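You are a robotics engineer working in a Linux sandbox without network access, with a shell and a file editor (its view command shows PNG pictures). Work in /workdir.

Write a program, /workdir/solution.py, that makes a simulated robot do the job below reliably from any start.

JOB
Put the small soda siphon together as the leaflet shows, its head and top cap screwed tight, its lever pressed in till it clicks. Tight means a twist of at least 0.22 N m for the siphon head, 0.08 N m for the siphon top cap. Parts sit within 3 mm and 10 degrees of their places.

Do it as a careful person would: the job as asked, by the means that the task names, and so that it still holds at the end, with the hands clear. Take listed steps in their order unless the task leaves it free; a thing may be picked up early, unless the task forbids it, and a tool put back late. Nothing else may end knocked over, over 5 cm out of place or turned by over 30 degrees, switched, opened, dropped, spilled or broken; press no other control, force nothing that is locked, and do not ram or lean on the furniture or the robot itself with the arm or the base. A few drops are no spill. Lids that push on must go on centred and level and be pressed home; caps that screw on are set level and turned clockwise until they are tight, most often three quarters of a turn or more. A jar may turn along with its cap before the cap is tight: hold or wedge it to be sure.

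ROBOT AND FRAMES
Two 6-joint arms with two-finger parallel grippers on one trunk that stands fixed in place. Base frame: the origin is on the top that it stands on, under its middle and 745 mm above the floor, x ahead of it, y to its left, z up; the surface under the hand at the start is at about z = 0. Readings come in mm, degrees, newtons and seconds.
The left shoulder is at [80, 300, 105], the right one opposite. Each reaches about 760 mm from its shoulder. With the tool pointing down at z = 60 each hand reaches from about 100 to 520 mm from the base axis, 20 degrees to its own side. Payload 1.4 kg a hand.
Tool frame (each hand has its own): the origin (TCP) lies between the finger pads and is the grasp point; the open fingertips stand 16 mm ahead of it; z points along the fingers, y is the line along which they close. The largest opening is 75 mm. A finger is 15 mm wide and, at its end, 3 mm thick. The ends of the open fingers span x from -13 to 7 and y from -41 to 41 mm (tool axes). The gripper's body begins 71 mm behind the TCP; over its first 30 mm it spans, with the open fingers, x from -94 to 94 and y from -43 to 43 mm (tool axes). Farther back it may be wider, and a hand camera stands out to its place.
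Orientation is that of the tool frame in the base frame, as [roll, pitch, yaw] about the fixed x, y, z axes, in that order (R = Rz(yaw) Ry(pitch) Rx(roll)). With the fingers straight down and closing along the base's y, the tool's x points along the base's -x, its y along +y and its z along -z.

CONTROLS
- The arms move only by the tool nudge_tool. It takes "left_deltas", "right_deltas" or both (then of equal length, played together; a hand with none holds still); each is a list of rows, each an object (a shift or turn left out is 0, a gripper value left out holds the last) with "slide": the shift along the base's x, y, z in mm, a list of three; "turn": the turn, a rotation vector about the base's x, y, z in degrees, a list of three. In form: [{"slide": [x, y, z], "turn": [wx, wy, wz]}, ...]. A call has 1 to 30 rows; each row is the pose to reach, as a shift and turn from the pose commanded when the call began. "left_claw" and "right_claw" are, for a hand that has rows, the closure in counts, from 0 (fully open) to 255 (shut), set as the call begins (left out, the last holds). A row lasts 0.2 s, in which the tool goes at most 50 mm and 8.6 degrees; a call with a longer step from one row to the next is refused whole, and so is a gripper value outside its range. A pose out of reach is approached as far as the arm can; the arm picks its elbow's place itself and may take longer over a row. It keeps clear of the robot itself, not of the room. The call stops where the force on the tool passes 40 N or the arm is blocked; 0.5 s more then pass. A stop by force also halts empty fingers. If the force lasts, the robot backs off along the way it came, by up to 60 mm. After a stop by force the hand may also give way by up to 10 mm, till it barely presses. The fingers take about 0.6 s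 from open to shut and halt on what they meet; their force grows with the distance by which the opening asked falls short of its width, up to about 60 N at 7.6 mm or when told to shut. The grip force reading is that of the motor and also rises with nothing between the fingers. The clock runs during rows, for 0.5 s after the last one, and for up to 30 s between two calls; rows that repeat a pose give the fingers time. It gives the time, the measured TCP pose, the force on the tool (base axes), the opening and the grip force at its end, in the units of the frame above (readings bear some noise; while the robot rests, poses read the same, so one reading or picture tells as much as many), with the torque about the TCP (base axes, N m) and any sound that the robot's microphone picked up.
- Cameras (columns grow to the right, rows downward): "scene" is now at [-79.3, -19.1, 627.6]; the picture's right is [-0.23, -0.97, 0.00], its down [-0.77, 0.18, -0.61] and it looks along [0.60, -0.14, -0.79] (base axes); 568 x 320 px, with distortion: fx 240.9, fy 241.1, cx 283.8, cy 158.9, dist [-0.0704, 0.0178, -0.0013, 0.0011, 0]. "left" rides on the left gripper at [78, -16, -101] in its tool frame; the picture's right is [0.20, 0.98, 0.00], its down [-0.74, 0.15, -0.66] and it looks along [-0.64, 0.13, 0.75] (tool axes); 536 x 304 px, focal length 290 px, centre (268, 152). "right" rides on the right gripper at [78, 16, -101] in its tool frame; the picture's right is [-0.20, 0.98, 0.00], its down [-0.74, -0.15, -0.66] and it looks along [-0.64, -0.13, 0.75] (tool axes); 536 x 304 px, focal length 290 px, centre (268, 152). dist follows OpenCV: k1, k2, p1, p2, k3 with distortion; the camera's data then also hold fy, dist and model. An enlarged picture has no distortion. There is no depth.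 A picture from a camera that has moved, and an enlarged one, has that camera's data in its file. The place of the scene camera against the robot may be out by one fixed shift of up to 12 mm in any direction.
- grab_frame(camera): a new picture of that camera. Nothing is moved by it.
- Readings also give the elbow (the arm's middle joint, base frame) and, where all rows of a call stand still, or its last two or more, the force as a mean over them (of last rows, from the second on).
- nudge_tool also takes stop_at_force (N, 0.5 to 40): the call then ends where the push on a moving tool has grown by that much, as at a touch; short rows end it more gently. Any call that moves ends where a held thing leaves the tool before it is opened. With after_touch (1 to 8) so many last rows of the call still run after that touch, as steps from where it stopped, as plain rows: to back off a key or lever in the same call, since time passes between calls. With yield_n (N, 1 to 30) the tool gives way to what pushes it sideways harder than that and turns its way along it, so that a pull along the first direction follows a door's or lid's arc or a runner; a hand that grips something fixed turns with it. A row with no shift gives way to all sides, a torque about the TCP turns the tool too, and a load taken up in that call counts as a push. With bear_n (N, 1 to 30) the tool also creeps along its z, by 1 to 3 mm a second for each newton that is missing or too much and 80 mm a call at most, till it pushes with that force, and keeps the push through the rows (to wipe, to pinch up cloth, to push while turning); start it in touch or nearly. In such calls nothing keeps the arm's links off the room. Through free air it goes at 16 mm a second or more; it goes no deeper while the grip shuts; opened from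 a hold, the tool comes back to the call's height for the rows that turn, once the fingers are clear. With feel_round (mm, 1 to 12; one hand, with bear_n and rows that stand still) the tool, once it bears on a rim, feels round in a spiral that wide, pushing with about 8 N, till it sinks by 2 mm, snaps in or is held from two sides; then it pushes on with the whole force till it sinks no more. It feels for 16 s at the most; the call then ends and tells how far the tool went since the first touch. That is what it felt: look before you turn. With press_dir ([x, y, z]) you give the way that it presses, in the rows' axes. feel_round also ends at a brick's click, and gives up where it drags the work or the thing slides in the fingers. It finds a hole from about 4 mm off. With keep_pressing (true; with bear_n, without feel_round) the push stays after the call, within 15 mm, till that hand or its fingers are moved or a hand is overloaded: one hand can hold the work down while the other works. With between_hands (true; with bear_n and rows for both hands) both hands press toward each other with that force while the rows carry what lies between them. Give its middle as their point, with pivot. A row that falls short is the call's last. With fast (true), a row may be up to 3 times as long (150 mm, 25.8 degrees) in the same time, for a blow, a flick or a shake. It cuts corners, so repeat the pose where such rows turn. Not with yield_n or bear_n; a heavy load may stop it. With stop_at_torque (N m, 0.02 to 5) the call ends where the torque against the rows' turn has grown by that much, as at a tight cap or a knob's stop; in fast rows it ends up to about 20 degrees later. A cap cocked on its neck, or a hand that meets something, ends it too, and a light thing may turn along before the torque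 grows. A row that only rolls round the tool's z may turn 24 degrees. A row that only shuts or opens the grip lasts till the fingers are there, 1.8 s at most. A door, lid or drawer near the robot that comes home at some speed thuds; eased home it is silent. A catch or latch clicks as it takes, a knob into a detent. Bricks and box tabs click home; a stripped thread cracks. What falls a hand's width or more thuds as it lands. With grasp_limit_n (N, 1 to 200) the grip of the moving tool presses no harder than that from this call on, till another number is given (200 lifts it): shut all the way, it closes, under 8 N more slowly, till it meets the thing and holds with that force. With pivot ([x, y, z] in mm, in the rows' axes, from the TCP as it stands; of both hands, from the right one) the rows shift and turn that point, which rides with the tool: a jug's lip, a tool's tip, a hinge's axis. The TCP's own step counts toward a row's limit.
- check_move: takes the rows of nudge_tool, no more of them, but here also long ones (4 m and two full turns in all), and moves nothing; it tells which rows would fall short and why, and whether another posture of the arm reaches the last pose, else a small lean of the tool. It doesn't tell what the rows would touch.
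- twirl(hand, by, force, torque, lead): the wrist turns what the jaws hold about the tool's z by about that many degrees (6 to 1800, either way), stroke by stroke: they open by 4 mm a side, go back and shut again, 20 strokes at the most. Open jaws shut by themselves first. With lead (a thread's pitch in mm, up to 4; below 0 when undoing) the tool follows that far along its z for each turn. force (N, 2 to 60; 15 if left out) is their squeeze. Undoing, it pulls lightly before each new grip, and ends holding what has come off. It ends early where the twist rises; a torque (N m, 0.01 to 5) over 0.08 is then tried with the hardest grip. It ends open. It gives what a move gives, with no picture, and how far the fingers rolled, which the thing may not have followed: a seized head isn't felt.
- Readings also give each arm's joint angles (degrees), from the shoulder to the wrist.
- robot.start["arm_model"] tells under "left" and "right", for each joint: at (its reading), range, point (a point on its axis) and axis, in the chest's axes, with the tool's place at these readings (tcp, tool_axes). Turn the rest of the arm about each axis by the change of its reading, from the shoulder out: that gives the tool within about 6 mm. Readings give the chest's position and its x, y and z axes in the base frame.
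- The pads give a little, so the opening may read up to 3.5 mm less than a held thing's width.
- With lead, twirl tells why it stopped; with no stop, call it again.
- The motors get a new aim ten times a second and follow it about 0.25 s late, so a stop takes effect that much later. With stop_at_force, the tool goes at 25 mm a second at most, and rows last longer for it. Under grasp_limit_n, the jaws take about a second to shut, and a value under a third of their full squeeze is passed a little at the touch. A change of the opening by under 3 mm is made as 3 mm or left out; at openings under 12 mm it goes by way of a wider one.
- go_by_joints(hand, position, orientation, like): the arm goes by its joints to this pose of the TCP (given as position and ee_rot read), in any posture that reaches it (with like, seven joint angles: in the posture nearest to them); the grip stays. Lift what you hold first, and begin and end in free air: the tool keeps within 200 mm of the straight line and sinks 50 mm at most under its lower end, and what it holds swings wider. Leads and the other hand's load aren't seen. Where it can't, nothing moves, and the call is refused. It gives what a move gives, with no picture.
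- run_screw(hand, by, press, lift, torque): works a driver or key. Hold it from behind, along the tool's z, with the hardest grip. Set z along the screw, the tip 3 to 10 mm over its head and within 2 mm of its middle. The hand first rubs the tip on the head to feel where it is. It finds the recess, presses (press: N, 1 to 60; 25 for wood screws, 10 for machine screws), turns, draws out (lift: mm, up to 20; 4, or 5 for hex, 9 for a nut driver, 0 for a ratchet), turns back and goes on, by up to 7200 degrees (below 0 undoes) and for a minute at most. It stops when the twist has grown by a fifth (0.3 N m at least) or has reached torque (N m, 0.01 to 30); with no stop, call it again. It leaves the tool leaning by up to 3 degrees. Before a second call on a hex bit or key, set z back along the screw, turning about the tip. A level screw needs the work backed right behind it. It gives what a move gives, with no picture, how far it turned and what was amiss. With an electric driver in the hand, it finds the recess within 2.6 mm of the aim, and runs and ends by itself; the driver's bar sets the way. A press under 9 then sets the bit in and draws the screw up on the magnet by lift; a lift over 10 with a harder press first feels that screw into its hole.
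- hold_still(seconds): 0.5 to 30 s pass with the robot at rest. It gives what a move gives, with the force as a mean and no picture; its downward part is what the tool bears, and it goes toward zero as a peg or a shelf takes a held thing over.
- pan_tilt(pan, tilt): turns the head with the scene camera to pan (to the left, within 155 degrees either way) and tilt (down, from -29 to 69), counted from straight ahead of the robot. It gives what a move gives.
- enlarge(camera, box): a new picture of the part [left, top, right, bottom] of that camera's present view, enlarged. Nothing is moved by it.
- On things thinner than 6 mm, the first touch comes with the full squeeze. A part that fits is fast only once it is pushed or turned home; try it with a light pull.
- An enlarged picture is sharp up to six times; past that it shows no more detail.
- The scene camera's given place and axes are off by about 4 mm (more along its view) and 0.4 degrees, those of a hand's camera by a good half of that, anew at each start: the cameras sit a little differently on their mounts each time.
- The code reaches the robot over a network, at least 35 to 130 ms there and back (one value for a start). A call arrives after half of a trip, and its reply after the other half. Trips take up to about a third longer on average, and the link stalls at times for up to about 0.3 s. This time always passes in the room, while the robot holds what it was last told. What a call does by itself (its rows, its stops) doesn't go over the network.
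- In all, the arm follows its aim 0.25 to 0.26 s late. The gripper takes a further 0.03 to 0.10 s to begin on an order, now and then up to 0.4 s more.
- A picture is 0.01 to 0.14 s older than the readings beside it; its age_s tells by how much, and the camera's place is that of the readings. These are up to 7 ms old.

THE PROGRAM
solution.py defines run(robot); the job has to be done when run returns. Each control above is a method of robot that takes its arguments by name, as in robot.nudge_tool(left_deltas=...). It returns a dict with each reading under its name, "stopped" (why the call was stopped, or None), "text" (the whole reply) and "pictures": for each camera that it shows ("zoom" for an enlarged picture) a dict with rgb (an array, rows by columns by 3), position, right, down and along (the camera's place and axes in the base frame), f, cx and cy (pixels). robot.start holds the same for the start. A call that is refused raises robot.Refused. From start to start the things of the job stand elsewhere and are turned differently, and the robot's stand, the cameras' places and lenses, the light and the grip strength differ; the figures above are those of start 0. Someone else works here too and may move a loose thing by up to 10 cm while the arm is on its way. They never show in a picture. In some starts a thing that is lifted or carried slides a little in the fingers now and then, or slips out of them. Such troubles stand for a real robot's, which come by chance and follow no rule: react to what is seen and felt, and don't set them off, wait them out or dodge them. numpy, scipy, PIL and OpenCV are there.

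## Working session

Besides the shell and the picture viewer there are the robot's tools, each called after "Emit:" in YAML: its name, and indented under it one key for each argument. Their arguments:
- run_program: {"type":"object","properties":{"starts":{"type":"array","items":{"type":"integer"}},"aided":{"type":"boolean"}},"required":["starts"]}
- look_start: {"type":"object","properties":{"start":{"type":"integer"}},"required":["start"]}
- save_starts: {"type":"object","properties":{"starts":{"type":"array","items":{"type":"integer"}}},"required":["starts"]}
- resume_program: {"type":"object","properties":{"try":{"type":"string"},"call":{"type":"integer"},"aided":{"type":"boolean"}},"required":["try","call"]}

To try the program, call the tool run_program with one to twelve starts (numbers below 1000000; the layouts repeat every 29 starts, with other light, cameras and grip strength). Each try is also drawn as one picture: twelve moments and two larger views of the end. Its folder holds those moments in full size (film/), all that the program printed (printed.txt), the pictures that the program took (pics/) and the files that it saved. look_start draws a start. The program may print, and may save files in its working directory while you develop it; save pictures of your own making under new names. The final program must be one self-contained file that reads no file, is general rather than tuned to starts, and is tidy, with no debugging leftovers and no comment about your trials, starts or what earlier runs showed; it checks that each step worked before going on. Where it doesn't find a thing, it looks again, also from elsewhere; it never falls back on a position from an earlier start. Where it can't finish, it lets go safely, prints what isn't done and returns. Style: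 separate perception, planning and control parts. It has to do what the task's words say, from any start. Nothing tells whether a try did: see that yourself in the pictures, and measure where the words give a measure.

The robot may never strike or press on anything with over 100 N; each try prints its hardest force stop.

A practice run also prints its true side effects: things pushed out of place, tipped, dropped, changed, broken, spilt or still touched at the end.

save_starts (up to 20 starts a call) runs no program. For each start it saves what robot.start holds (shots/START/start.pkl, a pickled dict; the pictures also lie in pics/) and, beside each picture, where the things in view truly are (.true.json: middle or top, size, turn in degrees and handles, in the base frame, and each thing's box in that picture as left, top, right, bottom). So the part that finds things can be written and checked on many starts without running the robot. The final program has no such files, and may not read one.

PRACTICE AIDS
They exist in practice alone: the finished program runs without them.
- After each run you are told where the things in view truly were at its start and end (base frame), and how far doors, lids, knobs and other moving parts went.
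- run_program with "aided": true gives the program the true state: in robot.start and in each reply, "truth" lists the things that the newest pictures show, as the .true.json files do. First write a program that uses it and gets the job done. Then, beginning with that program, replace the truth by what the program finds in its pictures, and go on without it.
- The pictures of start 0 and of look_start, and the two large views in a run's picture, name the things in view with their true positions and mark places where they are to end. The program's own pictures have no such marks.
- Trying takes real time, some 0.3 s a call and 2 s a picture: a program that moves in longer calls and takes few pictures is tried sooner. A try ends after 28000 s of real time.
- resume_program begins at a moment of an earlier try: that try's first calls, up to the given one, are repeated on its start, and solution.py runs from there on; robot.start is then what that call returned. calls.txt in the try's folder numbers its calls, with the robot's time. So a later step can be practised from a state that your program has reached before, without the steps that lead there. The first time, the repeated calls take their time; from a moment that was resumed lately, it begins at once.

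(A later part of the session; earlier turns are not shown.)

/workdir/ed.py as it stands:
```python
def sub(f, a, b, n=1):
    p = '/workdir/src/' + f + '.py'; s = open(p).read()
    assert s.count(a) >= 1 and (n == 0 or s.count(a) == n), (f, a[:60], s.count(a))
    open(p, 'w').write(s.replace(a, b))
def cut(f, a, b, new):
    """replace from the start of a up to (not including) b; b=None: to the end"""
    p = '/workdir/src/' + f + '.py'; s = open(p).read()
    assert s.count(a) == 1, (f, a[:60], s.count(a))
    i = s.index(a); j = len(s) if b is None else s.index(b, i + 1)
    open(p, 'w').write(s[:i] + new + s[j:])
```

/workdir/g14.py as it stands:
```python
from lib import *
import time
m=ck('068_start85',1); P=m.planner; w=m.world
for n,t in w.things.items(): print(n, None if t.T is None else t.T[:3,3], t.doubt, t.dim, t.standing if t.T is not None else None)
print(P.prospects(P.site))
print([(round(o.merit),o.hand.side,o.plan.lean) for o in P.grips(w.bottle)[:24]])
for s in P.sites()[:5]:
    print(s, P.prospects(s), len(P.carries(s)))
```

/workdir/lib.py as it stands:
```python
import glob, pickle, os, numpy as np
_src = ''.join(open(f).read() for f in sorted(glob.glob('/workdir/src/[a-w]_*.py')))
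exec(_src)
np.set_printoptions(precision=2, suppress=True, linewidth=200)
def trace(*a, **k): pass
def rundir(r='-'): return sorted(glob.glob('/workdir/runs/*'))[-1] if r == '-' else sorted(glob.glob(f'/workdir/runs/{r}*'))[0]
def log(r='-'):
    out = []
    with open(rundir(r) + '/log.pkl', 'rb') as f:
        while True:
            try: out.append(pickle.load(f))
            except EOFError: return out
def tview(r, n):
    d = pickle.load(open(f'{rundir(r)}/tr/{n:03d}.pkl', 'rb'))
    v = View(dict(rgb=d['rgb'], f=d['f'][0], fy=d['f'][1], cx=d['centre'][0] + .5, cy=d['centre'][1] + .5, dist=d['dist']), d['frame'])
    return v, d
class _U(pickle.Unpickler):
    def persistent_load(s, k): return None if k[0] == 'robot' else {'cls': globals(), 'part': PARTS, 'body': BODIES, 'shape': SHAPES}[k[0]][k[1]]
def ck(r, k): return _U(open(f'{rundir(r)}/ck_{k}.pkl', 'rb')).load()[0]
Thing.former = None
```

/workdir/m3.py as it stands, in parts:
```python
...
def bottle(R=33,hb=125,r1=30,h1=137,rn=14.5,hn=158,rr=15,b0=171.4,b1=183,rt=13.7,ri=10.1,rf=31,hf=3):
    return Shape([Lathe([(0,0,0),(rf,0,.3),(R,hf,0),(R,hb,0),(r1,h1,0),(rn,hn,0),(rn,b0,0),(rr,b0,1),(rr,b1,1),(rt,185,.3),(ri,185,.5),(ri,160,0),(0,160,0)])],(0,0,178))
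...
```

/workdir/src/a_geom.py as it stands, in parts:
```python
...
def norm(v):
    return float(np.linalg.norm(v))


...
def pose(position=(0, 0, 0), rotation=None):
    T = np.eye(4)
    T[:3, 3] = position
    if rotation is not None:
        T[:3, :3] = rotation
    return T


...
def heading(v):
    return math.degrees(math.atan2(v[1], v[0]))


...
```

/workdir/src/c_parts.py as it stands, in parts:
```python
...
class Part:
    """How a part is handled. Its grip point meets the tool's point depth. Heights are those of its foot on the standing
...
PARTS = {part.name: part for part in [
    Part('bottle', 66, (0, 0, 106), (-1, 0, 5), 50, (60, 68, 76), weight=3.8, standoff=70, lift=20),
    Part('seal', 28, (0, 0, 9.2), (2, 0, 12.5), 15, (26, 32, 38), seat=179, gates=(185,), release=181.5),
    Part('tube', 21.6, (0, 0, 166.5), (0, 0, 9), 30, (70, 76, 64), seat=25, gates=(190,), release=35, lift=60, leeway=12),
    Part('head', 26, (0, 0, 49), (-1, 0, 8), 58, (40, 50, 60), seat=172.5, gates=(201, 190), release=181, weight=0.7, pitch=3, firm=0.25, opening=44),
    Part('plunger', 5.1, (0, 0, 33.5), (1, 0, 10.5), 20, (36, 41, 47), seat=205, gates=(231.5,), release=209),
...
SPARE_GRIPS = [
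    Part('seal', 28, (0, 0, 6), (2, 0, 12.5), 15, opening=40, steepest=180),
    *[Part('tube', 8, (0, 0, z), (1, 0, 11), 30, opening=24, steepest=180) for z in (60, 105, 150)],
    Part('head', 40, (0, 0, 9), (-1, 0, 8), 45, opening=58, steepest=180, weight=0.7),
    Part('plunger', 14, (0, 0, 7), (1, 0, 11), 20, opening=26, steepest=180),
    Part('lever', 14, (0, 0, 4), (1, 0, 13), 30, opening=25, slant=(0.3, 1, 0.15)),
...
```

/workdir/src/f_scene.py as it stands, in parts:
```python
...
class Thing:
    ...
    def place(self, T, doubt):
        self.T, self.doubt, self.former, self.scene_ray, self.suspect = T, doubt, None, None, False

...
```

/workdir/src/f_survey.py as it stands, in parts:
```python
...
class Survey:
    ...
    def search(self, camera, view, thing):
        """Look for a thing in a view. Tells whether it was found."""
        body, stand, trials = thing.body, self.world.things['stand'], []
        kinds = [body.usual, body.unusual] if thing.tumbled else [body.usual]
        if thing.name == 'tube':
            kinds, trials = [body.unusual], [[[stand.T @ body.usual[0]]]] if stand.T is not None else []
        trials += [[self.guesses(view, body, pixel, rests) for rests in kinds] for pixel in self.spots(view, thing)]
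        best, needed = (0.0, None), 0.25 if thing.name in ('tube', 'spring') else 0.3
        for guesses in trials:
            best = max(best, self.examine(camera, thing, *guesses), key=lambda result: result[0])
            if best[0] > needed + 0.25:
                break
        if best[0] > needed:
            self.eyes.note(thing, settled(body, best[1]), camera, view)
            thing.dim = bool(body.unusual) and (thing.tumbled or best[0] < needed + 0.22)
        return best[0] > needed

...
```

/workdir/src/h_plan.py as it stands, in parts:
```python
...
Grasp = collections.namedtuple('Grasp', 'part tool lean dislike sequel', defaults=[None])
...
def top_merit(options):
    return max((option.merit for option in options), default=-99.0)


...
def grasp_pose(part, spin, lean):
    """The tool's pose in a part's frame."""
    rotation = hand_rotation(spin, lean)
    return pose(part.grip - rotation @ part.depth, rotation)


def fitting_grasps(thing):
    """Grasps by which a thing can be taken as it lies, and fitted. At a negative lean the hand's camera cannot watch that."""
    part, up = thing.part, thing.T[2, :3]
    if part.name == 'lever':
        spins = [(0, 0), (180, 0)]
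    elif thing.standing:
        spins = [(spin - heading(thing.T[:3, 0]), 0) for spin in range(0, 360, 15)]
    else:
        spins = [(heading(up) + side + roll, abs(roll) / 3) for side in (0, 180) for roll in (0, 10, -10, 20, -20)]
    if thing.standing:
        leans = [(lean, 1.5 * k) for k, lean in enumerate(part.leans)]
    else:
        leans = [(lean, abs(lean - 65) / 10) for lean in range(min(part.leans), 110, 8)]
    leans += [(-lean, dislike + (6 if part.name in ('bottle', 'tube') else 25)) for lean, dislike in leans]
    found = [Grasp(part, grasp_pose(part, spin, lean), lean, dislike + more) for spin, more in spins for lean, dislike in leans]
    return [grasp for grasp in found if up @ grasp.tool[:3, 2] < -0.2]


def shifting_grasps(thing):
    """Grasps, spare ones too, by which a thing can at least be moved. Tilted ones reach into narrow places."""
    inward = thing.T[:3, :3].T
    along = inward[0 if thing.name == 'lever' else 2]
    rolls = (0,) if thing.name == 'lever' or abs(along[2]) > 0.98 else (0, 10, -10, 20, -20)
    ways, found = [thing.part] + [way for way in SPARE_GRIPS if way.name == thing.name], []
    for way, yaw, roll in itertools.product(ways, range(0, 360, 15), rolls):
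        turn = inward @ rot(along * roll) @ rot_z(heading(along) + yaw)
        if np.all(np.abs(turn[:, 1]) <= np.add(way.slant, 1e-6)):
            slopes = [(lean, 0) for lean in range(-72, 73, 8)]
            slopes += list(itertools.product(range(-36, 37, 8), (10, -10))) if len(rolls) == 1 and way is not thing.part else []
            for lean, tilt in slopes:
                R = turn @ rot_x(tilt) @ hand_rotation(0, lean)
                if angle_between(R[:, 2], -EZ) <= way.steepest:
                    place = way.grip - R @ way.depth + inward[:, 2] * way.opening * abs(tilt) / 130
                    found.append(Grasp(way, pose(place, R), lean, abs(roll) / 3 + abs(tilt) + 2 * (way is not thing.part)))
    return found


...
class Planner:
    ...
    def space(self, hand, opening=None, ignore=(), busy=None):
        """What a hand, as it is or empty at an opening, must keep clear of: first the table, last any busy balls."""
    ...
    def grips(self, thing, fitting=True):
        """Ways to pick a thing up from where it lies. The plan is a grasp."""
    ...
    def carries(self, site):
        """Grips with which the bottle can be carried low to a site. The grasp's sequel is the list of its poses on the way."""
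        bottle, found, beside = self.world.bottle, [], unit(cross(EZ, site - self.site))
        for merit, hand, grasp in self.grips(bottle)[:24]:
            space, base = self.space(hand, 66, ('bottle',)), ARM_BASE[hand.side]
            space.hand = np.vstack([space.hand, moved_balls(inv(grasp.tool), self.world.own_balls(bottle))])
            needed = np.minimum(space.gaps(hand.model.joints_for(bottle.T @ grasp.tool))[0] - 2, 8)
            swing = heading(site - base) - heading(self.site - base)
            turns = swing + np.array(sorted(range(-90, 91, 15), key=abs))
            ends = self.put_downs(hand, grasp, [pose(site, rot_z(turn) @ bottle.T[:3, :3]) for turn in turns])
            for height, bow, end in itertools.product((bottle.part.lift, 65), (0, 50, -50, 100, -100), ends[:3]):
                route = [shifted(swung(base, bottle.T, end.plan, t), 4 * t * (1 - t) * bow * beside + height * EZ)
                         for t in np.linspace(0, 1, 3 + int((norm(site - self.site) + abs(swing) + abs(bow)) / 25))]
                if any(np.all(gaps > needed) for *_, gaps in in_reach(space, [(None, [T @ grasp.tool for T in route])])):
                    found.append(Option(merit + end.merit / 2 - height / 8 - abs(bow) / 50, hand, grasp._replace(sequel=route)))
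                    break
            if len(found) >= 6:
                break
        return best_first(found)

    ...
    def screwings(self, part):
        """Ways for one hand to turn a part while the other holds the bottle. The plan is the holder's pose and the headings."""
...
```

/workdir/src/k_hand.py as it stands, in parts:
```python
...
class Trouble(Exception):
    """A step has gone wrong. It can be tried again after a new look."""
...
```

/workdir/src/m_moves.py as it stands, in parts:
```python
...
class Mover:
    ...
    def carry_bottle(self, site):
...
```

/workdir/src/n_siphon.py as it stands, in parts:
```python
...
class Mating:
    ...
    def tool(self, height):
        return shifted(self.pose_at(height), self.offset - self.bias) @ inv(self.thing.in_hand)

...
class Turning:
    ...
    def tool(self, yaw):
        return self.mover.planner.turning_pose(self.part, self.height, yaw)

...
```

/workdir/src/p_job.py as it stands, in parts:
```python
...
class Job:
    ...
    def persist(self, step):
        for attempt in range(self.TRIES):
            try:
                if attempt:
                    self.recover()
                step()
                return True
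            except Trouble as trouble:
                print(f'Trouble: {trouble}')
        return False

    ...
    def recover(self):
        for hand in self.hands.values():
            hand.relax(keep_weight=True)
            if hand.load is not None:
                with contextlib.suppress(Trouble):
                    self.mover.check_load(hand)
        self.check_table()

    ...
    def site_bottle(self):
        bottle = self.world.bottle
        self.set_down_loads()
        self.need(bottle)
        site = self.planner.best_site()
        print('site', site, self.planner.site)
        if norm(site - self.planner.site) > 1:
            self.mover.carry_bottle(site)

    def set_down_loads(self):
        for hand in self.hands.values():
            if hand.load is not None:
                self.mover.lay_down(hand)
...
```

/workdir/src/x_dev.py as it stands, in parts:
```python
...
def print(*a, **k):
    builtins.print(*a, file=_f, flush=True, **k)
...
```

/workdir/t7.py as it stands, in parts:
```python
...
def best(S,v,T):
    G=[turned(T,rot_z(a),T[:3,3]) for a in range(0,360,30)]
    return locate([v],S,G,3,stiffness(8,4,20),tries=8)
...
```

```bash
cd /workdir && cat src/c_parts.py src/g_collide.py
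```

```text
# =====================================================================================
# The parts. Each has its origin at its foot and z upward, as it sits in the siphon
# =====================================================================================

def _spout(*body):
    """The parts of the head that are not round: the spout and, opposite it, the slot for the lever."""
    course = [(14, 0, 25.5), (41.25, 0, 28.6), (46.25, 0, 26.7), (55.05, 0, 12.1)]
    spout = [rod(a, b, 4.65, end) for a, b, end in zip(course, course[1:], (0, 0, 1))]
    lines = [[(-12.6, -3.1, 46), (-12.6, 3.1, 46)]]
    for y in (-3.1, 3.1):
        lines += [[(-12.6, y, 46), (-12.6, y, 59)], [(-12.6, y, 59), (-8, y, 59)]]
    return Shape(list(body) + spout, (0, 0, 35), box(-20, -4, -3.1, 3.1, 46, 70) if body else None, lines)


def _lever():
    ring = Lathe([(3.1, 0, 0), (7, 0, 1), (7, 5, 1), (3.7, 5, 0.5), (3.1, 4.4, 1)])
    ends = [[(x, -6.7, 0.1), (x, 6.7, 0.1), (x, 6.7, top), (x, -6.7, top)] for x, top in ((20.7, 9.1), (58.8, 13.4))]
    return Shape([ring, box(6, 21, -2.45, 2.45, 0, 5), Block(*ends, 0.6)], (22, 0, 4))


_HUB = Lathe([(0, 25, 0), (15.3, 25, 0), (15.3, 1.2, 1), (16.3, 0, 0.6), (20, 0, 1), (20, 30, 1), (13, 33, 0.7),
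              (13, 59, 1), (8.7, 59, 0.8), (8, 58, 0.4), (8, 34, 0), (0, 34, 0)])
SHAPES = {
    'bottle': Shape([Lathe([(0, 0, 0), (31, 0, 0.3), (33, 3, 0), (33, 121, 0), (28.8, 137, 0), (14.1, 156.6, 0), (14.1, 172, 0),
                            (14.9, 172, 1), (14.9, 183.5, 0.7), (14.3, 185, 0.5), (9.3, 185, 0.4), (9, 160, 0), (0, 160, 0)])],
                    (0, 0, 178)),
    'seal': Shape([Lathe([(4.5, 0, 0), (8.5, 0, 1), (8.5, 6, 0), (14, 6, 1), (14, 11, 1), (5.6, 11, 0.7), (4.5, 10, 1)])], (0, 0, 8)),
    'tube': Shape([Lathe([(0, 0, 0), (2.8, 0, 1), (4, 4, 0), (4, 165, 0), (10.8, 165, 1), (10.8, 168, 1), (6, 168, 0.5), (6, 175, 0.5),
                          (5, 176, 0.5), (0, 176, 0)])], (0, 0, 168)),
    'head': _spout(_HUB),
    'hub': Shape([_HUB], (0, 0, 35)),
    'spout': Group([(_spout(), np.eye(4))], [(_spout(_HUB), np.eye(4))], (0, 0, 35)),
    'plunger': Shape([Lathe([(0, 0, 0), (6.8, 0, 1), (6.8, 3, 0), (7, 3, 1), (7, 12.2, 1), (2.55, 12.2, 0.5), (2.55, 37.1, 0.5),
                             (1.7, 38, 0.5), (0, 38, 0)])], (0, 0, 15)),
    'lever': _lever(),
    'spring': Shape([Coil(5.3, 0.75, [(0, 0.75), (0.75, 1.05), (5.2, 13.95), (5.95, 14.25)])], (0, 0, 7.5)),
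    'spring hull': Shape([Lathe([(0, 0, 0), (6, 0, 0), (6, 15, 0), (0, 15, 0)])], (0, 0, 7.5)),
    'cap': Shape([Lathe([(0, 0, 0), (17, 0, 1), (17, 23.2, 1), (12, 25.7, 0), (6, 27.4, 0), (0, 28, 0)])], (0, 0, 14)),
    'stand': Shape([Lathe([(0, 0, 0), (40, 0, 1), (40, 10, 0.5), (38, 12, 0.5), (21, 12, 0.5), (21, 50, 1), (5, 50, 0.5)])], (0, 0, 25)),
}


def finger_shape(opening, edges=False):
    """Both fingers in the tool's frame: as a cover for what lies behind them, or with the edges that their camera sees."""
    solids, lines = [], []
    for s in (-1, 1):
        def at(x, out, z):
            return x, s * (opening / 2 + out), z

        def section(back, z, inner, outer):
            return [at(back, inner, z), at(6.3, inner, z), at(6.3, outer, z), at(back, outer, z)]
        if edges:
            outer = [at(5.85, 2.75, 14.3), at(5.85, 7.5, -12.2), at(5.9, 25.1, -54.3), at(5.9, 25.1, -62.2)]
            lines += list(zip(outer, outer[1:]))
            if opening > 40:
                lines += [(at(5.85, -0.4, 14.3), at(-7.7, 0, 14.3)), (at(-7.7, 0, 14.3), at(-42, 1.65, -25.7))]
        else:
            middle = section(-31, -12, 0.5, 8.2)
            solids += [Block(section(-7.7, 15, -0.4, 3.2), middle, 0), Block(middle, section(-75, -62, 2.5, 29), 0)]
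    return Shape(solids or [box(0, 1, 0, 1, -200, -199, 0)], (0, 0, -5), lines=lines)


def _stack(radius, low, high, step=None):
    heights = np.linspace(low, high, max(2, int((high - low) / (step or 0.8 * radius)) + 2))
    return [(0, 0, z, radius) for z in heights]


def _wreath(radius, size, z, count=8):
    return [(*(radius - size) * direction(360 * k / count)[:2], z, size) for k in range(count)]


def _rest(height, tilt=0.0, roll=0.0):
    return pose((0, 0, height), rot_y(tilt) @ rot_z(roll))


class Body:
    """How a thing looks and lies: the balls that cover it, its tint against the table, its area in view and its resting poses.
    The first of these are the usual ones; from the awkward last ones it cannot be picked up for fitting."""

    def __init__(self, name, balls, tint, area, rests, centre, usual=1, awkward=0):
        self.name, self.shape, self.balls = name, SHAPES[name], np.array(balls, float)
        self.tint, self.area, self.rests, self.centre = np.array(tint), area, rests, np.array(centre, float)
        self.usual, self.unusual = rests[:usual], rests[usual:]
        self.handy = self.unusual if name == 'tube' else rests[:len(rests) - awkward]
        self.round = name not in ('head', 'lever')
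        self.radius = float(np.max(np.linalg.norm(self.balls[:, :3] - self.centre, axis=1) + self.balls[:, 3]))


BODIES = {body.name: body for body in [
    Body('bottle', _stack(34, 30, 118, 15) + _wreath(34, 12, 11) + [(0, 0, 140, 22)] + _stack(15.5, 160, 172) + _wreath(15.5, 6, 180, 6),
         tint=(-1.0, 0.14), area=8000, rests=[_rest(0)], centre=(0, 0, 80)),
    Body('stand', _wreath(40, 7, 6, 16) + _wreath(28, 9, 6) + _wreath(21, 10, 22, 6) + _wreath(21, 10, 42, 6),
         tint=(0.42, 0.07), area=4500, rests=[_rest(0)], centre=(0, 0, 18)),
    Body('tube', _stack(4.5, 4.5, 160, 8) + [(0, 0, 167, 11)],
         tint=(-0.17, 0), area=1500, rests=[_rest(12), _rest(3.8, 87.6)], centre=(0, 0, 100)),
    Body('head', _wreath(20.5, 9, 8) + _wreath(20.5, 9, 23) + _stack(13.5, 36, 47) + _wreath(13.5, 5, 55, 6)
         + [(26, 0, 26.5, 5), (35, 0, 27.5, 5), (44, 0, 28, 5), (49, 0, 22, 5), (53.5, 0, 14.5, 5.5)],
         tint=(-0.25, 0), area=2000, centre=(3, 0, 25), usual=4, awkward=1,
         rests=[_rest(26.5, 103.6, 69), _rest(26.5, 103.6, -69), _rest(20, 89.5, 73), _rest(20, 89.5, -73), _rest(0), _rest(59, 180)]),
    Body('cap', _wreath(17.3, 8, 7.5) + _wreath(17.3, 8, 18) + [(0, 0, 17, 11)],
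         tint=(0.8, -0.44), area=1200, rests=[_rest(0), _rest(17, 90), _rest(28, 180)], centre=(0, 0, 14), awkward=1),
    Body('lever', _wreath(7.2, 3, 2.5, 5) + [(11, 0, 2.5, 3.5), (17, 0, 2.5, 3.5)] + [(x, 0, 6.5, 7.5) for x in (26, 35, 44, 54)],
         tint=(0.8, -0.44), area=750, centre=(31, 0, 6), awkward=3,
         rests=[_rest(0), _rest(6.9, 90, 90), _rest(6.9, 90, -90), _rest(6.7, 173.6, 180)]),
    Body('seal', _wreath(14, 4, 7.5) + [(0, 0, 5.5, 5.5)],
         tint=(0.77, -0.21), area=550, rests=[_rest(0), _rest(14, 90), _rest(11, 180)], centre=(0, 0, 7), awkward=2),
    Body('plunger', [(0, 0, 6.5, 7.5)] + _stack(3, 15, 35, 5),
         tint=(0.97, 0.3), area=300, rests=[_rest(0), _rest(7, 90), _rest(9, 100)], centre=(0, 0, 13)),
    Body('spring', _wreath(7, 2.5, 2.5, 6) + _wreath(7, 2.5, 7.5, 6) + _wreath(7, 2.5, 12.5, 6),
         tint=(-0.2, 0), area=170, rests=[_rest(0), _rest(6, 90)], centre=(0, 0, 7.5)),
]}


class Part:
    """How a part is handled. Its grip point meets the tool's point depth. Heights are those of its foot on the standing
    bottle: where it sits in the end, the narrow gates that it passes on the way down, and where it is let go.
    The fingers may point so steeply against its axis, and close along a line with so much of its x, y and z."""

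    def __init__(self, name, width, grip, depth, squeeze, leans=(), seat=0.0, gates=(), release=0.0, **more):
        self.name, self.body = name, BODIES[name]
        self.width, self.grip, self.depth = width, np.array(grip, float), np.array(depth, float)
        self.squeeze, self.leans, self.seat, self.gates, self.release = squeeze, leans, seat, gates, release
        self.opening = more.get('opening', min(75.0, width + 22.0))
        self.standoff, self.lift = more.get('standoff', 50.0), more.get('lift', 25.0)
        self.steepest, self.slant = more.get('steepest', 110), more.get('slant', (1, 1, 0.05))
        self.weight, self.leeway = more.get('weight', 0.0), more.get('leeway', 2.0)
        self.pitch, self.firm = more.get('pitch', 0.0), more.get('firm', 0.0)


PARTS = {part.name: part for part in [
    Part('bottle', 66, (0, 0, 106), (-1, 0, 5), 50, (60, 68, 76), weight=3.8, standoff=70, lift=20),
    Part('seal', 28, (0, 0, 9.2), (2, 0, 12.5), 15, (26, 32, 38), seat=179, gates=(185,), release=181.5),
    Part('tube', 21.6, (0, 0, 166.5), (0, 0, 9), 30, (70, 76, 64), seat=25, gates=(190,), release=35, lift=60, leeway=12),
    Part('head', 26, (0, 0, 49), (-1, 0, 8), 58, (40, 50, 60), seat=172.5, gates=(201, 190), release=181, weight=0.7, pitch=3, firm=0.25, opening=44),
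    Part('plunger', 5.1, (0, 0, 33.5), (1, 0, 10.5), 20, (36, 41, 47), seat=205, gates=(231.5,), release=209),
    Part('lever', 13.2, (30, 0, 8), (1, 0, 12), 45, (36, 41, 47), seat=218, gates=(243, 231.5), release=222, slant=(0.05, 1, 0.05)),
    Part('spring', 12, (0, 0, 12), (1.5, 0, 11.5), 12, (36, 41, 47), seat=223, gates=(243,), release=227),
    Part('cap', 34, (0, 0, 21), (-1, 0, 7), 20, (38, 44, 52), seat=224, gates=(243, 231.5), release=228.5, pitch=1.5, firm=0.19, opening=50),
]}
SPARE_GRIPS = [
    Part('seal', 28, (0, 0, 6), (2, 0, 12.5), 15, opening=40, steepest=180),
    *[Part('tube', 8, (0, 0, z), (1, 0, 11), 30, opening=24, steepest=180) for z in (60, 105, 150)],
    Part('head', 40, (0, 0, 9), (-1, 0, 8), 45, opening=58, steepest=180, weight=0.7),
    Part('plunger', 14, (0, 0, 7), (1, 0, 11), 20, opening=26, steepest=180),
    Part('lever', 14, (0, 0, 4), (1, 0, 13), 30, opening=25, slant=(0.3, 1, 0.15)),
    Part('lever', 12.5, (45, 0, 6), (1, 0, 12), 45, opening=26, steepest=180, slant=(0.05, 1, 1)),
    Part('lever', 5, (11, 0, 2.5), (1, 0, 13), 30, opening=20, steepest=180, slant=(0.05, 1, 1)),
    Part('lever', 59, (26, 0, 3), (1, 0, 13), 20, opening=75, steepest=180, slant=(1, 0.05, 0.15)),
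    Part('spring', 12, (0, 0, 9), (1.5, 0, 11.5), 12, opening=23, steepest=180),
    Part('cap', 34, (0, 0, 10), (-1, 0, 9), 20, opening=46, steepest=180),
]
COVERED = {'head': ('seal', 'tube'), 'cap': ('plunger', 'spring')}
WITH_PLAY = {'lever': 'lever', 'spring': 'spring hull'}
ORDER = ('seal', 'tube', 'head', 'plunger', 'lever', 'spring', 'cap')


# =====================================================================================
# Planning: the arms as balls, the things round them as distance functions
# =====================================================================================

LINK_BALLS = [
    [(0, 0, 0, 47), (0, 0, 60, 45), (0, 0, 110, 34), (0, 0, 160, 34), (0, 0, 210, 42), (0, 0, 264, 50)],
    [(-55, 0, 10, 48), (-60, 0, 60, 40), (-60, 0, 110, 32), (-60, 0, 155, 30), (-60, 0, 200, 32), (-60, 0, 245, 42)],
    [(-10, 0, 35, 30), (-55, 0, 40, 28), (-62, 0, 74, 40)],
    [(0, 0, 0, 33), (0, 0, 35, 31), (0, 0, 60, 30)],
]
FIRST_WRIST_BALL = len(LINK_BALLS[0]) + len(LINK_BALLS[1])
FIRST_HAND_BALL = sum(len(b) for b in LINK_BALLS)


def hand_balls(side, opening):
    """The gripper with its camera, in the tool's frame."""
    balls = [(x, y, -82, 20) for x in (-76, -44, -12) for y in (-26, 0, 26)]
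    beside = -1 if side == 'left' else 1
    balls += [(x, beside * (x + 44) / 7.5, -112, r) for x, r in ((5, 14), (30, 13), (55, 13), (84, 20))]
    for s in (-1, 1):
        finger = [(x, 15, -55, 14) for x in (-79, -55, -30, -6)]
        finger += [(-47, 9, -38, 10), (-26, 9, -36, 11), (-3, 9, -36, 10), (-30, 5, -21, 7), (-15, 5, -20, 7), (0, 5, -20, 7)]
        finger += [(-17, 3, -6, 5), (-7, 3, -6, 5), (2, 3, -6, 5), (-10, 2, 4, 4), (3, 2, 4, 4), (-4, 1.5, 13, 2.5), (4.5, 1.5, 13, 2.5)]
        balls += [(x, s * (opening / 2 + y), z, r) for x, y, z, r in finger]
    return np.array(balls, float)


def moved_balls(T, balls):
    return np.c_[apply(T, balls[:, :3]), balls[:, 3]]


def _turns(angles, axis):
    c, s = np.cos(np.radians(angles)), np.sin(np.radians(angles))
    i, j = (axis + 1) % 3, (axis + 2) % 3
    R = np.zeros((len(angles), 3, 3))
    R[:, axis, axis], R[:, i, i], R[:, j, j], R[:, i, j], R[:, j, i] = 1, c, c, -s, s
    return R


def arm_balls(model, joints, hand):
    """Centres (postures x balls x 3) and radii of an arm's balls, with those of its hand and load."""
    side, q = model.side, np.atleast_2d(joints) + model.offsets
    swing = _turns(q[:, 0], 2)
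    R = [swing @ _turns(q[:, 1:k].sum(1), 1) for k in (2, 3, 4)]
    R.append(R[2] @ _turns(q[:, 4], 0) @ _turns(q[:, 5], 2))
    p = [ARM_BASE[side] + SHOULDER_OUT * swing[:, :, 0]]
    for turn, step in zip(R, ((0, 0, UPPER_ARM), (-60, 0, 245), (0, 0, WRIST_LINK), WRIST_TO_TCP)):
        p.append(p[-1] + turn @ np.array(step, float))
    groups = [np.array(b, float) for b in LINK_BALLS] + [moved_balls(model.tool, hand)]
    centres = [at[:, None] + b[:, :3] @ turn.transpose(0, 2, 1) for at, turn, b in zip(p, R + R[-1:], groups)]
    return apply(model.base, np.concatenate(centres, 1)), np.concatenate([b[:, 3] for b in groups])


class Column:
    """An upright cylinder."""

    def __init__(self, at, radius, top):
        self.at, self.radius, self.top = np.array(at[:2], float), radius, top

    def distance(self, p):
        out = np.hypot(p[..., 0] - self.at[0], p[..., 1] - self.at[1]) - self.radius
        up = p[..., 2] - self.top
        return np.where((out > 0) & (up > 0), np.hypot(out, up), np.maximum(out, up))


class Planes:
    """A convex solid, given by its faces' outward normals and offsets."""

    def __init__(self, planes, T=None):
        self.planes = np.array(planes, float).reshape(-1, 4) @ (np.eye(4) if T is None else inv(T))

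    def distance(self, p):
        return (p @ self.planes[:, :3].T + self.planes[:, 3]).max(-1)


class Slab:
    def __init__(self, middle, halves):
        self.middle, self.halves = np.array(middle, float), np.array(halves, float)

    def distance(self, p):
        beyond = np.abs(p - self.middle) - self.halves
        return np.linalg.norm(np.maximum(beyond, 0), axis=-1) + np.minimum(beyond.max(-1), 0)


class Balls:
    def __init__(self, balls):
        balls = np.array(balls, float)
        self.centres, self.radii = balls[:, :3], balls[:, 3]

    def distance(self, p):
        flat = p.reshape(-1, 3)
        square = (flat * flat).sum(1)[:, None] - 2 * flat @ self.centres.T + (self.centres ** 2).sum(1)
        return (np.sqrt(np.maximum(square, 0)) - self.radii).min(1).reshape(p.shape[:-1])

    def hides(self, points, eye):
        lengths = np.linalg.norm(points - eye, axis=1)[:, None]
        along = (points - eye) / lengths @ (self.centres - eye).T
        beside = ((self.centres - eye) ** 2).sum(1) - along ** 2
        return np.any((beside < self.radii ** 2) & (along > self.radii) & (along < lengths - self.radii), 1)


TRUNK = [Column((0, 0), 48, 60), Balls([(-z / 8, 0, z, 32) for z in range(60, 660, 30)])]
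BASE_COLUMN = {side: Column(ARM_BASE[side], 55, 145) for side in SIDES}
AS_READ = {side: ArmModel(side, np.zeros(18)) for side in SIDES}
BASE_BLOCK = {side: Slab(ARM_BASE[side] * (1, 1, 0), (29, 104, 60)) for side in SIDES}


def self_clearance(side, centres, radii):
    """How far an arm's wrist and hand stay from its own base and upper arm."""
    ends, sizes = centres[:, FIRST_WRIST_BALL + 1:], radii[FIRST_WRIST_BALL + 1:]
    upper = len(LINK_BALLS[0])
    between = np.linalg.norm(ends[:, :, None] - centres[:, None, :upper], axis=3) - radii[:upper]
    return (np.minimum(between.min(2), BASE_BLOCK[side].distance(ends)) - sizes).min(1)


def swing_radius(joints):
    """How far the wrist is in front of the axis about which the arm swings. Near that axis the arm cannot be steered."""
    upper, fore, link = np.radians(np.cumsum(np.atleast_2d(joints)[:, 1:4], 1)).T
    return SHOULDER_OUT + UPPER_ARM * np.sin(upper) + FOREARM * np.sin(fore - math.radians(FOREARM_BEND)) + WRIST_LINK * np.sin(link)


class Space:
    """What one arm, with the balls of its hand and load, has to keep clear of. Obstacles come as (obstacle, margin)."""

    def __init__(self, model, hand, obstacles):
        self.model, self.hand, self.obstacles = model, hand, obstacles

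    def gaps(self, joints):
        """For each posture and obstacle: the free distance beyond the margin. The arm itself is the last obstacle:
        both as it truly stands, and as its readings have it, by which the robot stops it."""
        side, (centres, radii) = self.model.side, arm_balls(self.model, joints, self.hand)
        found = [(obstacle.distance(centres) - radii).min(1) - margin for obstacle, margin in self.obstacles]
        own = [self_clearance(side, apply(inv(self.model.base), centres), radii) - 3,
               self_clearance(side, *arm_balls(AS_READ[side], joints, self.hand)) - 8, swing_radius(joints) - 35]
        return np.stack(found + [np.min(own, 0)], 1)

    def clearance(self, joints):
        return self.gaps(joints).min(1)


JOINT_SWEEP = np.array([8.0, 8.0, 7.0, 4.5, 3.5, 2.5])
FOLDED = np.array([0, -14, 40, 80, 0, 0], float)
TUCKED = np.array([FOLDED[1:], (-25, 90, 55, 0, 0), (-30, 75, 50, 0, 0), (-30, 110, 84, 0, 0), (-10, 50, -10, 0, 0)], float)


def between_joints(a, b, step=14.0):
    n = max(1, math.ceil(norm((b - a) * JOINT_SWEEP) / step))
    return a + (b - a) * np.linspace(0, 1, n + 1)[:, None]


def plan_path(space, start, goal, margin, effort=1200):
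    """Corners of a path in the joints that keeps the margin, or near its ends as much as these do; None if there is none."""
    ends = np.array([start, goal])
    slack = np.minimum(space.gaps(ends), margin) - 2.0

    def free(a, b):
        q = between_joints(a, b)
        away = np.linalg.norm((q[:, None] - ends) * JOINT_SWEEP, axis=2)
        needed = np.minimum((slack + 0.08 * np.maximum(away - 20, 0)[:, :, None]).min(1), margin)
        return bool(np.all(space.gaps(q) >= needed))

    if free(start, goal):
        return [start, goal]
    rng = np.random.default_rng(int(abs(start.sum() * 100)))
    low, high = JOINT_LOW[space.model.side] + 4, JOINT_HIGH[space.model.side] - 4
    low[2] = 30.0
    trees = [([start], [-1]), ([goal], [-1])]

    def grow(tree, target, stride):
        nodes, parents = tree
        i = int(np.argmin(np.linalg.norm((np.array(nodes) - target) * JOINT_SWEEP, axis=1)))
        length = norm((target - nodes[i]) * JOINT_SWEEP)
        new = target if length <= stride else nodes[i] + (target - nodes[i]) * stride / length
        if not free(nodes[i], new):
            return None
        nodes.append(new)
        parents.append(i)
        return new

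    def branch(tree):
        nodes, parents = tree
        chain = [len(nodes) - 1]
        while parents[chain[-1]] >= 0:
            chain.append(parents[chain[-1]])
        return [nodes[i] for i in chain]

    for turn in range(effort):
        centre = start + (goal - start) * rng.random() + (0, -15, -10, 0, 0, 0)
        if turn > 40 and rng.random() < 0.5:
            sample = np.clip(np.r_[centre[0], TUCKED[rng.integers(len(TUCKED))]] + rng.normal(size=6) * (20, 8, 8, 12, 12, 12), low, high)
        else:
            sample = np.clip(centre + rng.normal(size=6) * min(75, 15 + 0.12 * turn), low, high)
        new = grow(trees[turn % 2], sample, 260.0)
        if new is not None and grow(trees[1 - turn % 2], new, 1e9) is not None:
            path = branch(trees[0])[::-1] + branch(trees[1])[1:]
            for _ in range(25):
                dense = np.vstack([between_joints(a, b, 60.0)[:-1] for a, b in zip(path, path[1:])] + [goal])
                owner = np.concatenate([np.full(len(between_joints(a, b, 60.0)) - 1, k) for k, (a, b) in enumerate(zip(path, path[1:]))])
                i, j = np.sort(rng.integers(0, len(owner), 2))
                if owner[i] < owner[j] and free(dense[i], dense[j]):
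                    path = path[:owner[i] + 1] + [dense[i], dense[j]] + path[owner[j] + 1:]
            return path
    return None
```

```bash
cd /workdir && cat src/f_sight.py
```

```text
# =====================================================================================
# Perception: taking pictures and measuring in them
# =====================================================================================

def corners_of(balls):
    """Points that span some balls."""
    return (balls[:, None, :3] + balls[:, None, 3:] * np.vstack([np.eye(3), -np.eye(3)])).reshape(-1, 3)


class Eyes:
    """The three cameras. A hand's camera is placed by the calibration and by the look of its own fingers."""

    def __init__(self, link, hands, calibration, world):
        self.link, self.hands, self.calibration, self.world = link, hands, calibration, world
        self.whole = {name: View(picture) for name, picture in link.readings['pictures'].items()}
        self.mounts = {side: inv(link.poses[side]) @ self.whole[side].frame for side in SIDES}
        self.scene_shift, self.scene_marks = np.zeros(3), []

    def measure_mount(self, hand):
        """Find a camera's place on its hand from the open fingers. Tells whether they were seen well."""
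        view = View(self.link.call('grab_frame', camera=hand.side)['pictures'][hand.side], self.mounts[hand.side])
        shape = finger_shape(hand.opening, edges=True).around(view.eye)
        fits = [refine([view], shape, pose(start), np.eye(4), stiffness(2.5, 0.2, 0.2), (12, 8, 5, 3, 2, 1.5))
                for start in [(0, 0, 0), (3, 0, 3), (-3, 0, -3), (3, 0, -3), (-3, 0, 3)]]
        best = max(fits, key=lambda fit: fit.score)
        trace('mount', view, [(shape, best.T)], best)
        if best.score > 0.7:
            self.mounts[hand.side] = inv(best.T) @ view.frame
        return best.score > 0.7

    def camera(self, name):
        """A camera as it stands now, for working out what it would show."""
        if name in SIDES:
            self.whole[name].frame = self.hands[name].pose @ self.mounts[name]
        return self.whole[name]

    def commands(self, name, point):
        """Whether a camera has a point in view, with no arm in between."""
        camera = self.camera(name)
        arms = [hand.arm_balls(bare=True) for hand in self.hands.values() if hand.side != name]
        return camera.holds(camera.project(point), 8) and not Balls(np.vstack(arms)).hides(point[None], camera.eye)[0]

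    def picture(self, name, points=None, margin=0.0):
        """A new view, enlarged to show the points with a margin of so many millimetres."""
        box = None
        if points is not None:
            camera = self.camera(name)
            pixels = camera.project(points)
            scale = camera.scale(np.mean(points, 0))
            half = (pixels.max(0) - pixels.min(0)) / 2 + margin * scale
            half = camera.size / 2 * np.clip(np.max(2 * half / camera.size), max(scale, 1.0) / 6, 1)
            middle = np.clip((pixels.max(0) + pixels.min(0)) / 2, half, camera.size - half)
            if half[0] < 0.45 * camera.size[0]:
                box = [round(float(v), 1) for v in np.clip(np.r_[middle - half, middle + half], 0, np.tile(camera.size, 2))]
        reply = self.link.call('enlarge', camera=name, box=box) if box else self.link.call('grab_frame', camera=name)
        view = View(reply['pictures']['zoom' if box else name])
        if name in SIDES:
            view.frame = self.hands[name].pose @ self.mounts[name]
        else:
            view.frame = shifted(view.frame, self.scene_shift)
            self.whole[name] = self.whole[name] if box else view
        view.covers = [(finger_shape(hand.opening), hand.pose) for hand in sorted(self.hands.values(), key=lambda hand: hand.side != name)
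                       if hand.side == name or points is not None and norm(hand.pose[:3, 3] - np.mean(points, 0)) < 130]
        return view

    def note(self, thing, T, camera, view):
        """Take down where a search has found a thing."""
        if camera == 'scene':
            thing.place(T, self.scene_doubt)
            thing.scene_ray = view.eye - self.scene_shift, unit(apply(T, thing.shape.middle) - view.eye)
        else:
            shift, lean = self.calibration.doubt(camera, self.hands[camera].joints)
            thing.place(T, min(25.0, 4 + 2 * shift + math.radians(2 * lean) * norm(T[:3, 3] - view.eye)))
        thing.landmark = None

    @property
    def scene_doubt(self):
        return (18.0, 11.0, 8.0, 6.0)[min(len(self.scene_marks), 3)]

    def _follow_landmarks(self):
        """Bring the landmarks' things, the scene camera's place and the things that only it has seen up to date."""
        H, g = np.eye(3) / 9.0 ** 2, np.zeros(3)
        for (eye, ray), mark, height in self.scene_marks:
            weight = (np.eye(3) - np.outer(ray, ray)) / 3.0 ** 2
            H, g = H + weight, g + weight @ (np.append(self.calibration.landmarks[mark]['place'], height) - eye)
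        self.scene_shift = np.linalg.solve(H, g)
        for thing in self.world.loose():
            middle = apply(thing.T, thing.shape.middle)
            if thing.landmark is not None:
                thing.T = shifted(thing.T, np.append(self.calibration.landmarks[thing.landmark]['place'] - middle[:2], 0))
            elif thing.scene_ray is not None:
                eye, ray = thing.scene_ray[0] + self.scene_shift, thing.scene_ray[1]
                thing.T, thing.doubt = shifted(thing.T, eye + ray * (middle[2] - eye[2]) / ray[2] - middle), self.scene_doubt

    def sight(self, hand, thing, reach=None):
        """Find a thing on the table near where it was, with a hand's camera. Tells whether it was there."""
        slack = 2.5 * self.calibration.doubt(hand.side, hand.joints)[0]
        reach = thing.doubt + 4 + slack if reach is None else reach
        shape = self.world.siphon_shape() if thing is self.world.bottle else thing.shape
        balls = self.world.balls_of(thing)
        view = self.picture(hand.side, corners_of(balls[balls[:, 2] > balls[:, 2].max() - 70]), reach)
        if hand.load:
            view.covers.append((hand.load.shape, hand.pose @ hand.load.in_hand))
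        steady = thing.standing and thing.name not in ('tube', 'spring')
        middle, turns = apply(thing.T, shape.middle), (0,)
        if thing.doubt > 5 and thing.name == 'spring':
            turns = range(0, 360, 30)
        elif thing.doubt > 5 and not (thing.body.round and thing.standing):
            turns = (0, -8, 8, -16, 16)
        guesses = [turned(thing.T, rot_z(turn), middle) for turn in turns]
        sight = unit(middle - view.eye)
        K = stiffness(reach, 0.1 if thing.name == 'tube' and thing.standing else 4, 1 if thing is self.world.bottle else 20, rise=reach if steady or sight[2] > -0.5 else 0.1 + slack / 8)
        if not steady and sight[2] > -0.5:
            K[:3, :3] += np.outer(sight, sight) / (0.3 * thing.doubt) ** 2
        fit = locate([view], shape, guesses, reach, K, tries=8 if thing.name == 'spring' else 4)
        trace('sight ' + thing.name, view, [(shape, fit.T)], fit)
        if fit.score < (0.33 if thing.name in ('tube', 'spring') else 0.42):
            return False
        before, ray, mark = hand.pose, thing.scene_ray, None
        if steady:
            fit.covariance[:3, :3] += np.outer(middle - view.eye, middle - view.eye) * 0.006 ** 2
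            mark = self.calibration.add(hand.side, hand.joints, fit, shape.middle, thing.landmark)
        T = hand.pose @ inv(before) @ fit.T
        if mark is not None or thing is self.world.bottle:
            T = settled(thing.body, T)
        elif steady:
            T = turned(T, align(T[:3, 2], EZ), apply(T, shape.middle))
        thing.place(T, 1.0)
        if mark is not None and ray is not None and norm(apply(thing.T, shape.middle) - middle) < 30:
            self.scene_marks.append((ray, mark, thing.shape.middle[2]))
        thing.landmark, thing.dim, thing.tumbled = mark, False, False
        self._follow_landmarks()
        return True

    def glance(self, hand, thing):
        """Sight a thing if it lies well within the view of a hand's camera. Tells whether it was seen."""
        camera, middle = self.camera(hand.side), apply(thing.T, thing.shape.middle)
        fingers = Balls(moved_balls(hand.pose, hand.balls()))
        return (40 < camera.depth(middle) < 450 and camera.holds(camera.project(middle), 30)
                and not fingers.hides(middle[None], camera.eye)[0] and self.sight(hand, thing))

    def inspect(self, hand, reach=5.0):
        """Measure how a hand holds its load. Tells whether the load was seen."""
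        thing, guess, across = hand.load, hand.pose @ hand.load.in_hand, hand.pose[:3, 1]
        balls = moved_balls(guess, thing.body.balls)
        view = self.picture(hand.side, corners_of(balls[np.linalg.norm(balls[:, :3] - hand.pose[:3, 3], axis=1) < 75]), reach + 2)
        guesses = [turned(hand.pose @ thing.in_hand, rot(across * turn), hand.pose[:3, 3]) for turn in ((0, -6, 6) if reach < 8 else range(-36, 37, 6))]
        fit = locate([view], thing.shape, guesses, reach, stiffness(reach, 1.5, 5, across, rise=0.8))
        trace('inspect ' + thing.name, view, [(thing.shape, fit.T)], fit)
        seen = fit.score > (0.33 if thing.name in ('tube', 'spring') else 0.4)
        if seen:
            print('   in hand change', rotvec(inv(hand.pose) @ fit.T @ inv(thing.in_hand)), apply(inv(hand.pose) @ fit.T, thing.part.grip) - apply(thing.in_hand, thing.part.grip))
            thing.in_hand = inv(hand.pose) @ fit.T
        return seen

    def aligned(self, name, siphon, points, margin, covers=()):
        """A view of some points, its camera shifted so that it shows the siphon where that is reckoned to be; or None."""
        T, wide = self.world.bottle.T, self.scene_doubt + 3 if name == 'scene' else 4.0 + self.world.bottle.doubt
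        if not self.commands(name, apply(T, siphon.middle - 4 * EZ)):
            return None
        view = self.picture(name, points, max(wide, margin))
        fit = locate([view], siphon, [T], wide, stiffness(wide, 1, 3), covers)
        trace(f'siphon {name}', view, [(siphon, fit.T)], fit)
        if fit.count < 40 or fit.count * (fit.score - 0.32) < 5:
            return None
        move = apply(T, siphon.middle) - apply(fit.T, siphon.middle)
        view.frame = shifted(view.frame, move)
        if name in SIDES:
            view.covers[0] = view.covers[0][0], shifted(view.covers[0][1], move)
        return view

    def over_siphon(self, name, thing, guess, mouth, reach):
        """An aligned view of a part over the siphon's mouth, or None."""
        siphon, T = self.world.siphon_shape(thing.name), self.world.bottle.T
        low = apply(T, (0, 0, min(mouth, siphon.middle[2] + 3) - 20))
        top = guess[:3, 3] + EZ * max(55 if thing.name == 'tube' else 16, mouth + 12 - guess[2, 3])
        view = self.aligned(name, siphon.around(mouth * EZ), np.array([low, top]), reach, [(thing.shape, guess)])
        if view is not None:
            view.covers.append((siphon, T))
        return view

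    def find_spout(self, cameras):
        """Measure which way the head's spout points. Tells whether the cameras showed that."""
        bottle, head = self.world.bottle, self.world.bottle.T @ self.world.fitted['head']
        siphon, points = self.world.siphon_shape().around(215 * EZ), apply(head, np.vstack([50 * CIRCLE + 20 * EZ, 60 * EZ]))
        loads = [(hand.load.shape, hand.pose @ hand.load.in_hand) for hand in self.hands.values() if hand.load]
        views = list(filter(None, (self.aligned(name, siphon, points, 5.0, loads) for name in cameras)))
        for view in views:
            view.covers += loads + [(self.world.siphon_shape('head'), bottle.T)]
        fit = spin_search(views, SHAPES['spout'], head) if views else None
        if fit is not None:
            bottle.T, bottle.oriented = pose(bottle.T[:3, 3], rot_z(heading(fit.T[:3, 0]))), True
        return fit is not None

    def compare(self, thing, views, guess, gate, reach):
        """A part's pose over the siphon, from the first two of some views that agree on it from different sides; or None."""
        spot = EZ * max(0.0, gate - 12 - guess[2, 3])
        shape, place, earlier = thing.shape.around(spot), apply(guess, spot), []
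        for view in filter(None, views):
            sight = unit(place - view.eye)
            fit = locate([view], shape, [guess], reach, stiffness(reach, 2, 2, sight, rise=1.5))
            trace('single', view, [(shape, fit.T)], fit)
            if fit.score < 0.3:
                continue
            weight = (np.eye(3) - np.outer(sight, sight)) / 0.3 ** 2
            pull = weight @ (apply(fit.T, spot) - place)
            for first, first_sight, first_weight, first_pull in earlier:
                if norm(cross(sight, first_sight)) > 0.5:
                    move = np.linalg.solve(weight + first_weight + np.diag([reach ** -2, reach ** -2, 1.5 ** -2]), pull + first_pull)
                    fit = refine([first, view], shape, shifted(guess, move), K=stiffness(1.5, 1.0, 3.0), reaches=(5, 3, 2, 1.5))
                    scores = [judge([one], shape, fit.T)[0] for one in (first, view)]
                    print('   compare', apply(fit.T, spot) - place, rotvec(fit.T[:3, :3] @ guess[:3, :3].T), np.array(scores))
                    if min(scores) > 0.3:
                        return fit.T
            earlier.append((view, sight, weight, pull))
        return None

    def seated(self, thing, cameras, guess):
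        """The pose of a part that sits on the siphon's axis at about a guessed height, by the first camera that sees it; or None."""
        mouth = min(thing.part.gates[-1], guess[2, 3] + 10) if thing.name != 'tube' else thing.part.gates[0]
        turns = range(0, 360, 30) if thing.name == 'spring' else (0,)
        for name in cameras:
            view = self.over_siphon(name, thing, guess, mouth, 14.0 if thing.name != 'head' else 30.0)
            if view is not None:
                shape = thing.shape.around(EZ * max(0.0, mouth - guess[2, 3]))
                fit = locate([view], shape, [guess @ pose(rotation=rot_z(turn)) for turn in turns], 6.0, stiffness(0.5, 1.5, 10, rise=6))
                trace('seated ' + thing.name, view, [(shape, fit.T)], fit)
                if fit.score > 0.4 and norm((apply(fit.T, shape.middle) - apply(guess, shape.middle))[:2]) < 3:
                    return fit.T
        return None
```

```bash
cd /workdir && cat > e1.py <<'EOF'
from ed import *
sub('f_survey', "thing.dim = bool(body.unusual) and (thing.tumbled or best[0] < needed + 0.22)",
 "thing.dim = thing is self.world.bottle or bool(body.unusual) and (thing.tumbled or best[0] < needed + 0.22)")
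sub('c_parts', "SPARE_GRIPS = [\n", "SPARE_GRIPS = [\n    Part('bottle', 29.8, (0, 0, 175), (-1, 0, 6), 50, (45, 30, 60, 15), weight=3.8, lift=20),\n")
cut('h_plan', "def fitting_grasps(thing):", "def shifting_grasps", '''def fitting_grasps(thing):
    """Grasps by which a thing can be taken as it lies, and fitted. At a negative lean the hand's camera cannot watch that."""
    up, found = thing.T[2, :3], []
    if thing.name == 'lever':
        spins = [(0, 0), (180, 0)]
    elif thing.standing:
        spins = [(spin - heading(thing.T[:3, 0]), 0) for spin in range(0, 360, 15)]
    else:
        spins = [(heading(up) + side + roll, abs(roll) / 3) for side in (0, 180) for roll in (0, 10, -10, 20, -20)]
    for way in [thing.part] + [way for way in SPARE_GRIPS if way.name == thing.name and way.leans]:
        if thing.standing:
            leans = [(lean, 1.5 * k + 8 * (way is not thing.part)) for k, lean in enumerate(way.leans)]
        else:
            leans = [(lean, abs(lean - 65) / 10) for lean in range(min(way.leans), 110, 8)]
        leans += [(-lean, dislike + (6 if thing.name in ('bottle', 'tube') else 25)) for lean, dislike in leans]
        found += [Grasp(way, grasp_pose(way, spin, lean), lean, dislike + more) for spin, more in spins for lean, dislike in leans]
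    return [grasp for grasp in found if up @ grasp.tool[:3, 2] < -0.2]


''')
sub('h_plan', "self.space(hand, 66, ('bottle',))", "self.space(hand, grasp.part.width, ('bottle',))")
sub('p_job', '''                if attempt:
                    self.recover()
''', '''                if attempt:
                    self.recover()
                if attempt == 4 and self.world.bottle.T is not None:
                    self.site_bottle()
''')
sub('p_job', '''        if norm(site - self.planner.site) > 1:
            self.mover.carry_bottle(site)
''', '''        if norm(site - self.planner.site) > 1:
            self.mover.carry_bottle(site)
        if not self.planner.screwings(PARTS['head']):
            bottle.suspect = True
            raise Trouble('the bottle cannot be brought to where both hands reach it')
''')
EOF
python3 e1.py && python3 g14.py | tail -7; cat > g15.py <<'EOF'
from lib import *
m=ck('068_start85',1); P=m.planner; w=m.world
for n,t in w.things.items():
    if n!='bottle': t.T=None
print('     '+''.join(f'{y:8d}' for y in range(700,-1,-50)))
for x in range(-100,501,50):
    row=''
    for y in range(700,-1,-50):
        w.bottle.place(pose((x,y,0)),1)
        g=P.grips(w.bottle)
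        a=top_merit([o for o in g if o.plan.part.width>50]); b=top_merit([o for o in g if o.plan.part.width<50])
        row+=f' {a:3.0f}/{b:<3.0f}'.replace('-99','  .')
    print(f'{x:5d}'+row)
EOF
python3 g15.py
```

```text
-269.51303336325935
[(26, 'left', 45), (26, 'left', 45), (25, 'left', 45), (21, 'left', 45), (21, 'left', 30), (20, 'left', 60), (20, 'left', 30), (18, 'left', 30), (16, 'left', 45), (15, 'left', 30), (13, 'left', 30), (-4, 'left', 60), (-15, 'left', 60)]
[300.   0.   0.] -90.7927562075227 6
[340.   0.   0.] -90.7927562075227 6
[260.   0.   0.] -90.7927562075227 6
[300.  40.   0.] -90.7927562075227 6
[300. -40.   0.] -90.7927562075227 6
          700     650     600     550     500     450     400     350     300     250     200     150     100      50       0
 -100  34/26   34/26   34/26   34/26   33/26   21/26    ./21    ./  .   ./  .  -5/14   25/23   30/26   31/25   32/20   18/-2 
  -50  34/26   34/26   34/26   34/26   28/26    ./23    ./  .   ./  .   ./10   -8/22   30/22   32/24   28/25   26/11    ./  .
    0  34/26   34/26   34/26   33/26    ./26    ./12    ./  .   ./  .   ./17    ./22   30/25   30/25   28/26   20/14    ./  .
   50  34/26   34/26   34/26   33/26    ./26    ./  .   ./  .   ./7     ./17    ./23   30/26   31/26   31/26   33/23   14/10 
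  100  34/26   34/26   34/26   33/26    ./26    ./  .   ./  .   ./5     ./17   16/23   30/26   34/26   34/26   33/26   33/26 
  150  34/26   34/26   34/26   33/26   30/26    ./18    ./  . -13/  .  -1/17   31/25   32/26   34/26   34/26   34/26   34/26 
  200  34/26   34/26   34/26   34/26   33/26    ./26   18/19   25/  .  30/19   33/25   34/26   34/26   34/26   34/26   34/26 
  250  34/25   34/26   34/26   34/26   33/26   33/26   25/26   25/25   29/25   32/26   34/26   34/26   34/26   34/26   34/26 
  300  29/16   30/19   32/21   30/20   31/20   33/24   33/26   33/26   33/26   33/26   34/26   34/26   34/26   34/26   34/26 
  350   ./  .   ./  .   ./  .   ./  .   ./  .  23/-1   33/23   34/26   34/26   34/26   34/26   34/26   34/26   34/26   34/26 
  400   ./  .   ./  .   ./  .   ./  .   ./  .   ./  .  32/22   34/26   34/26   34/26   34/26   34/26   34/26   34/26   34/26 
  450   ./  .   ./  .   ./  .   ./  .   ./  .   ./  .  32/22   34/26   34/26   34/26   34/26   34/26   34/26   34/26   34/26 
  500   ./  .   ./  .   ./  .   ./  .   ./  .   ./  .  32/22   34/26   34/26   34/26   34/26   34/26   34/26   34/26   34/26 
```

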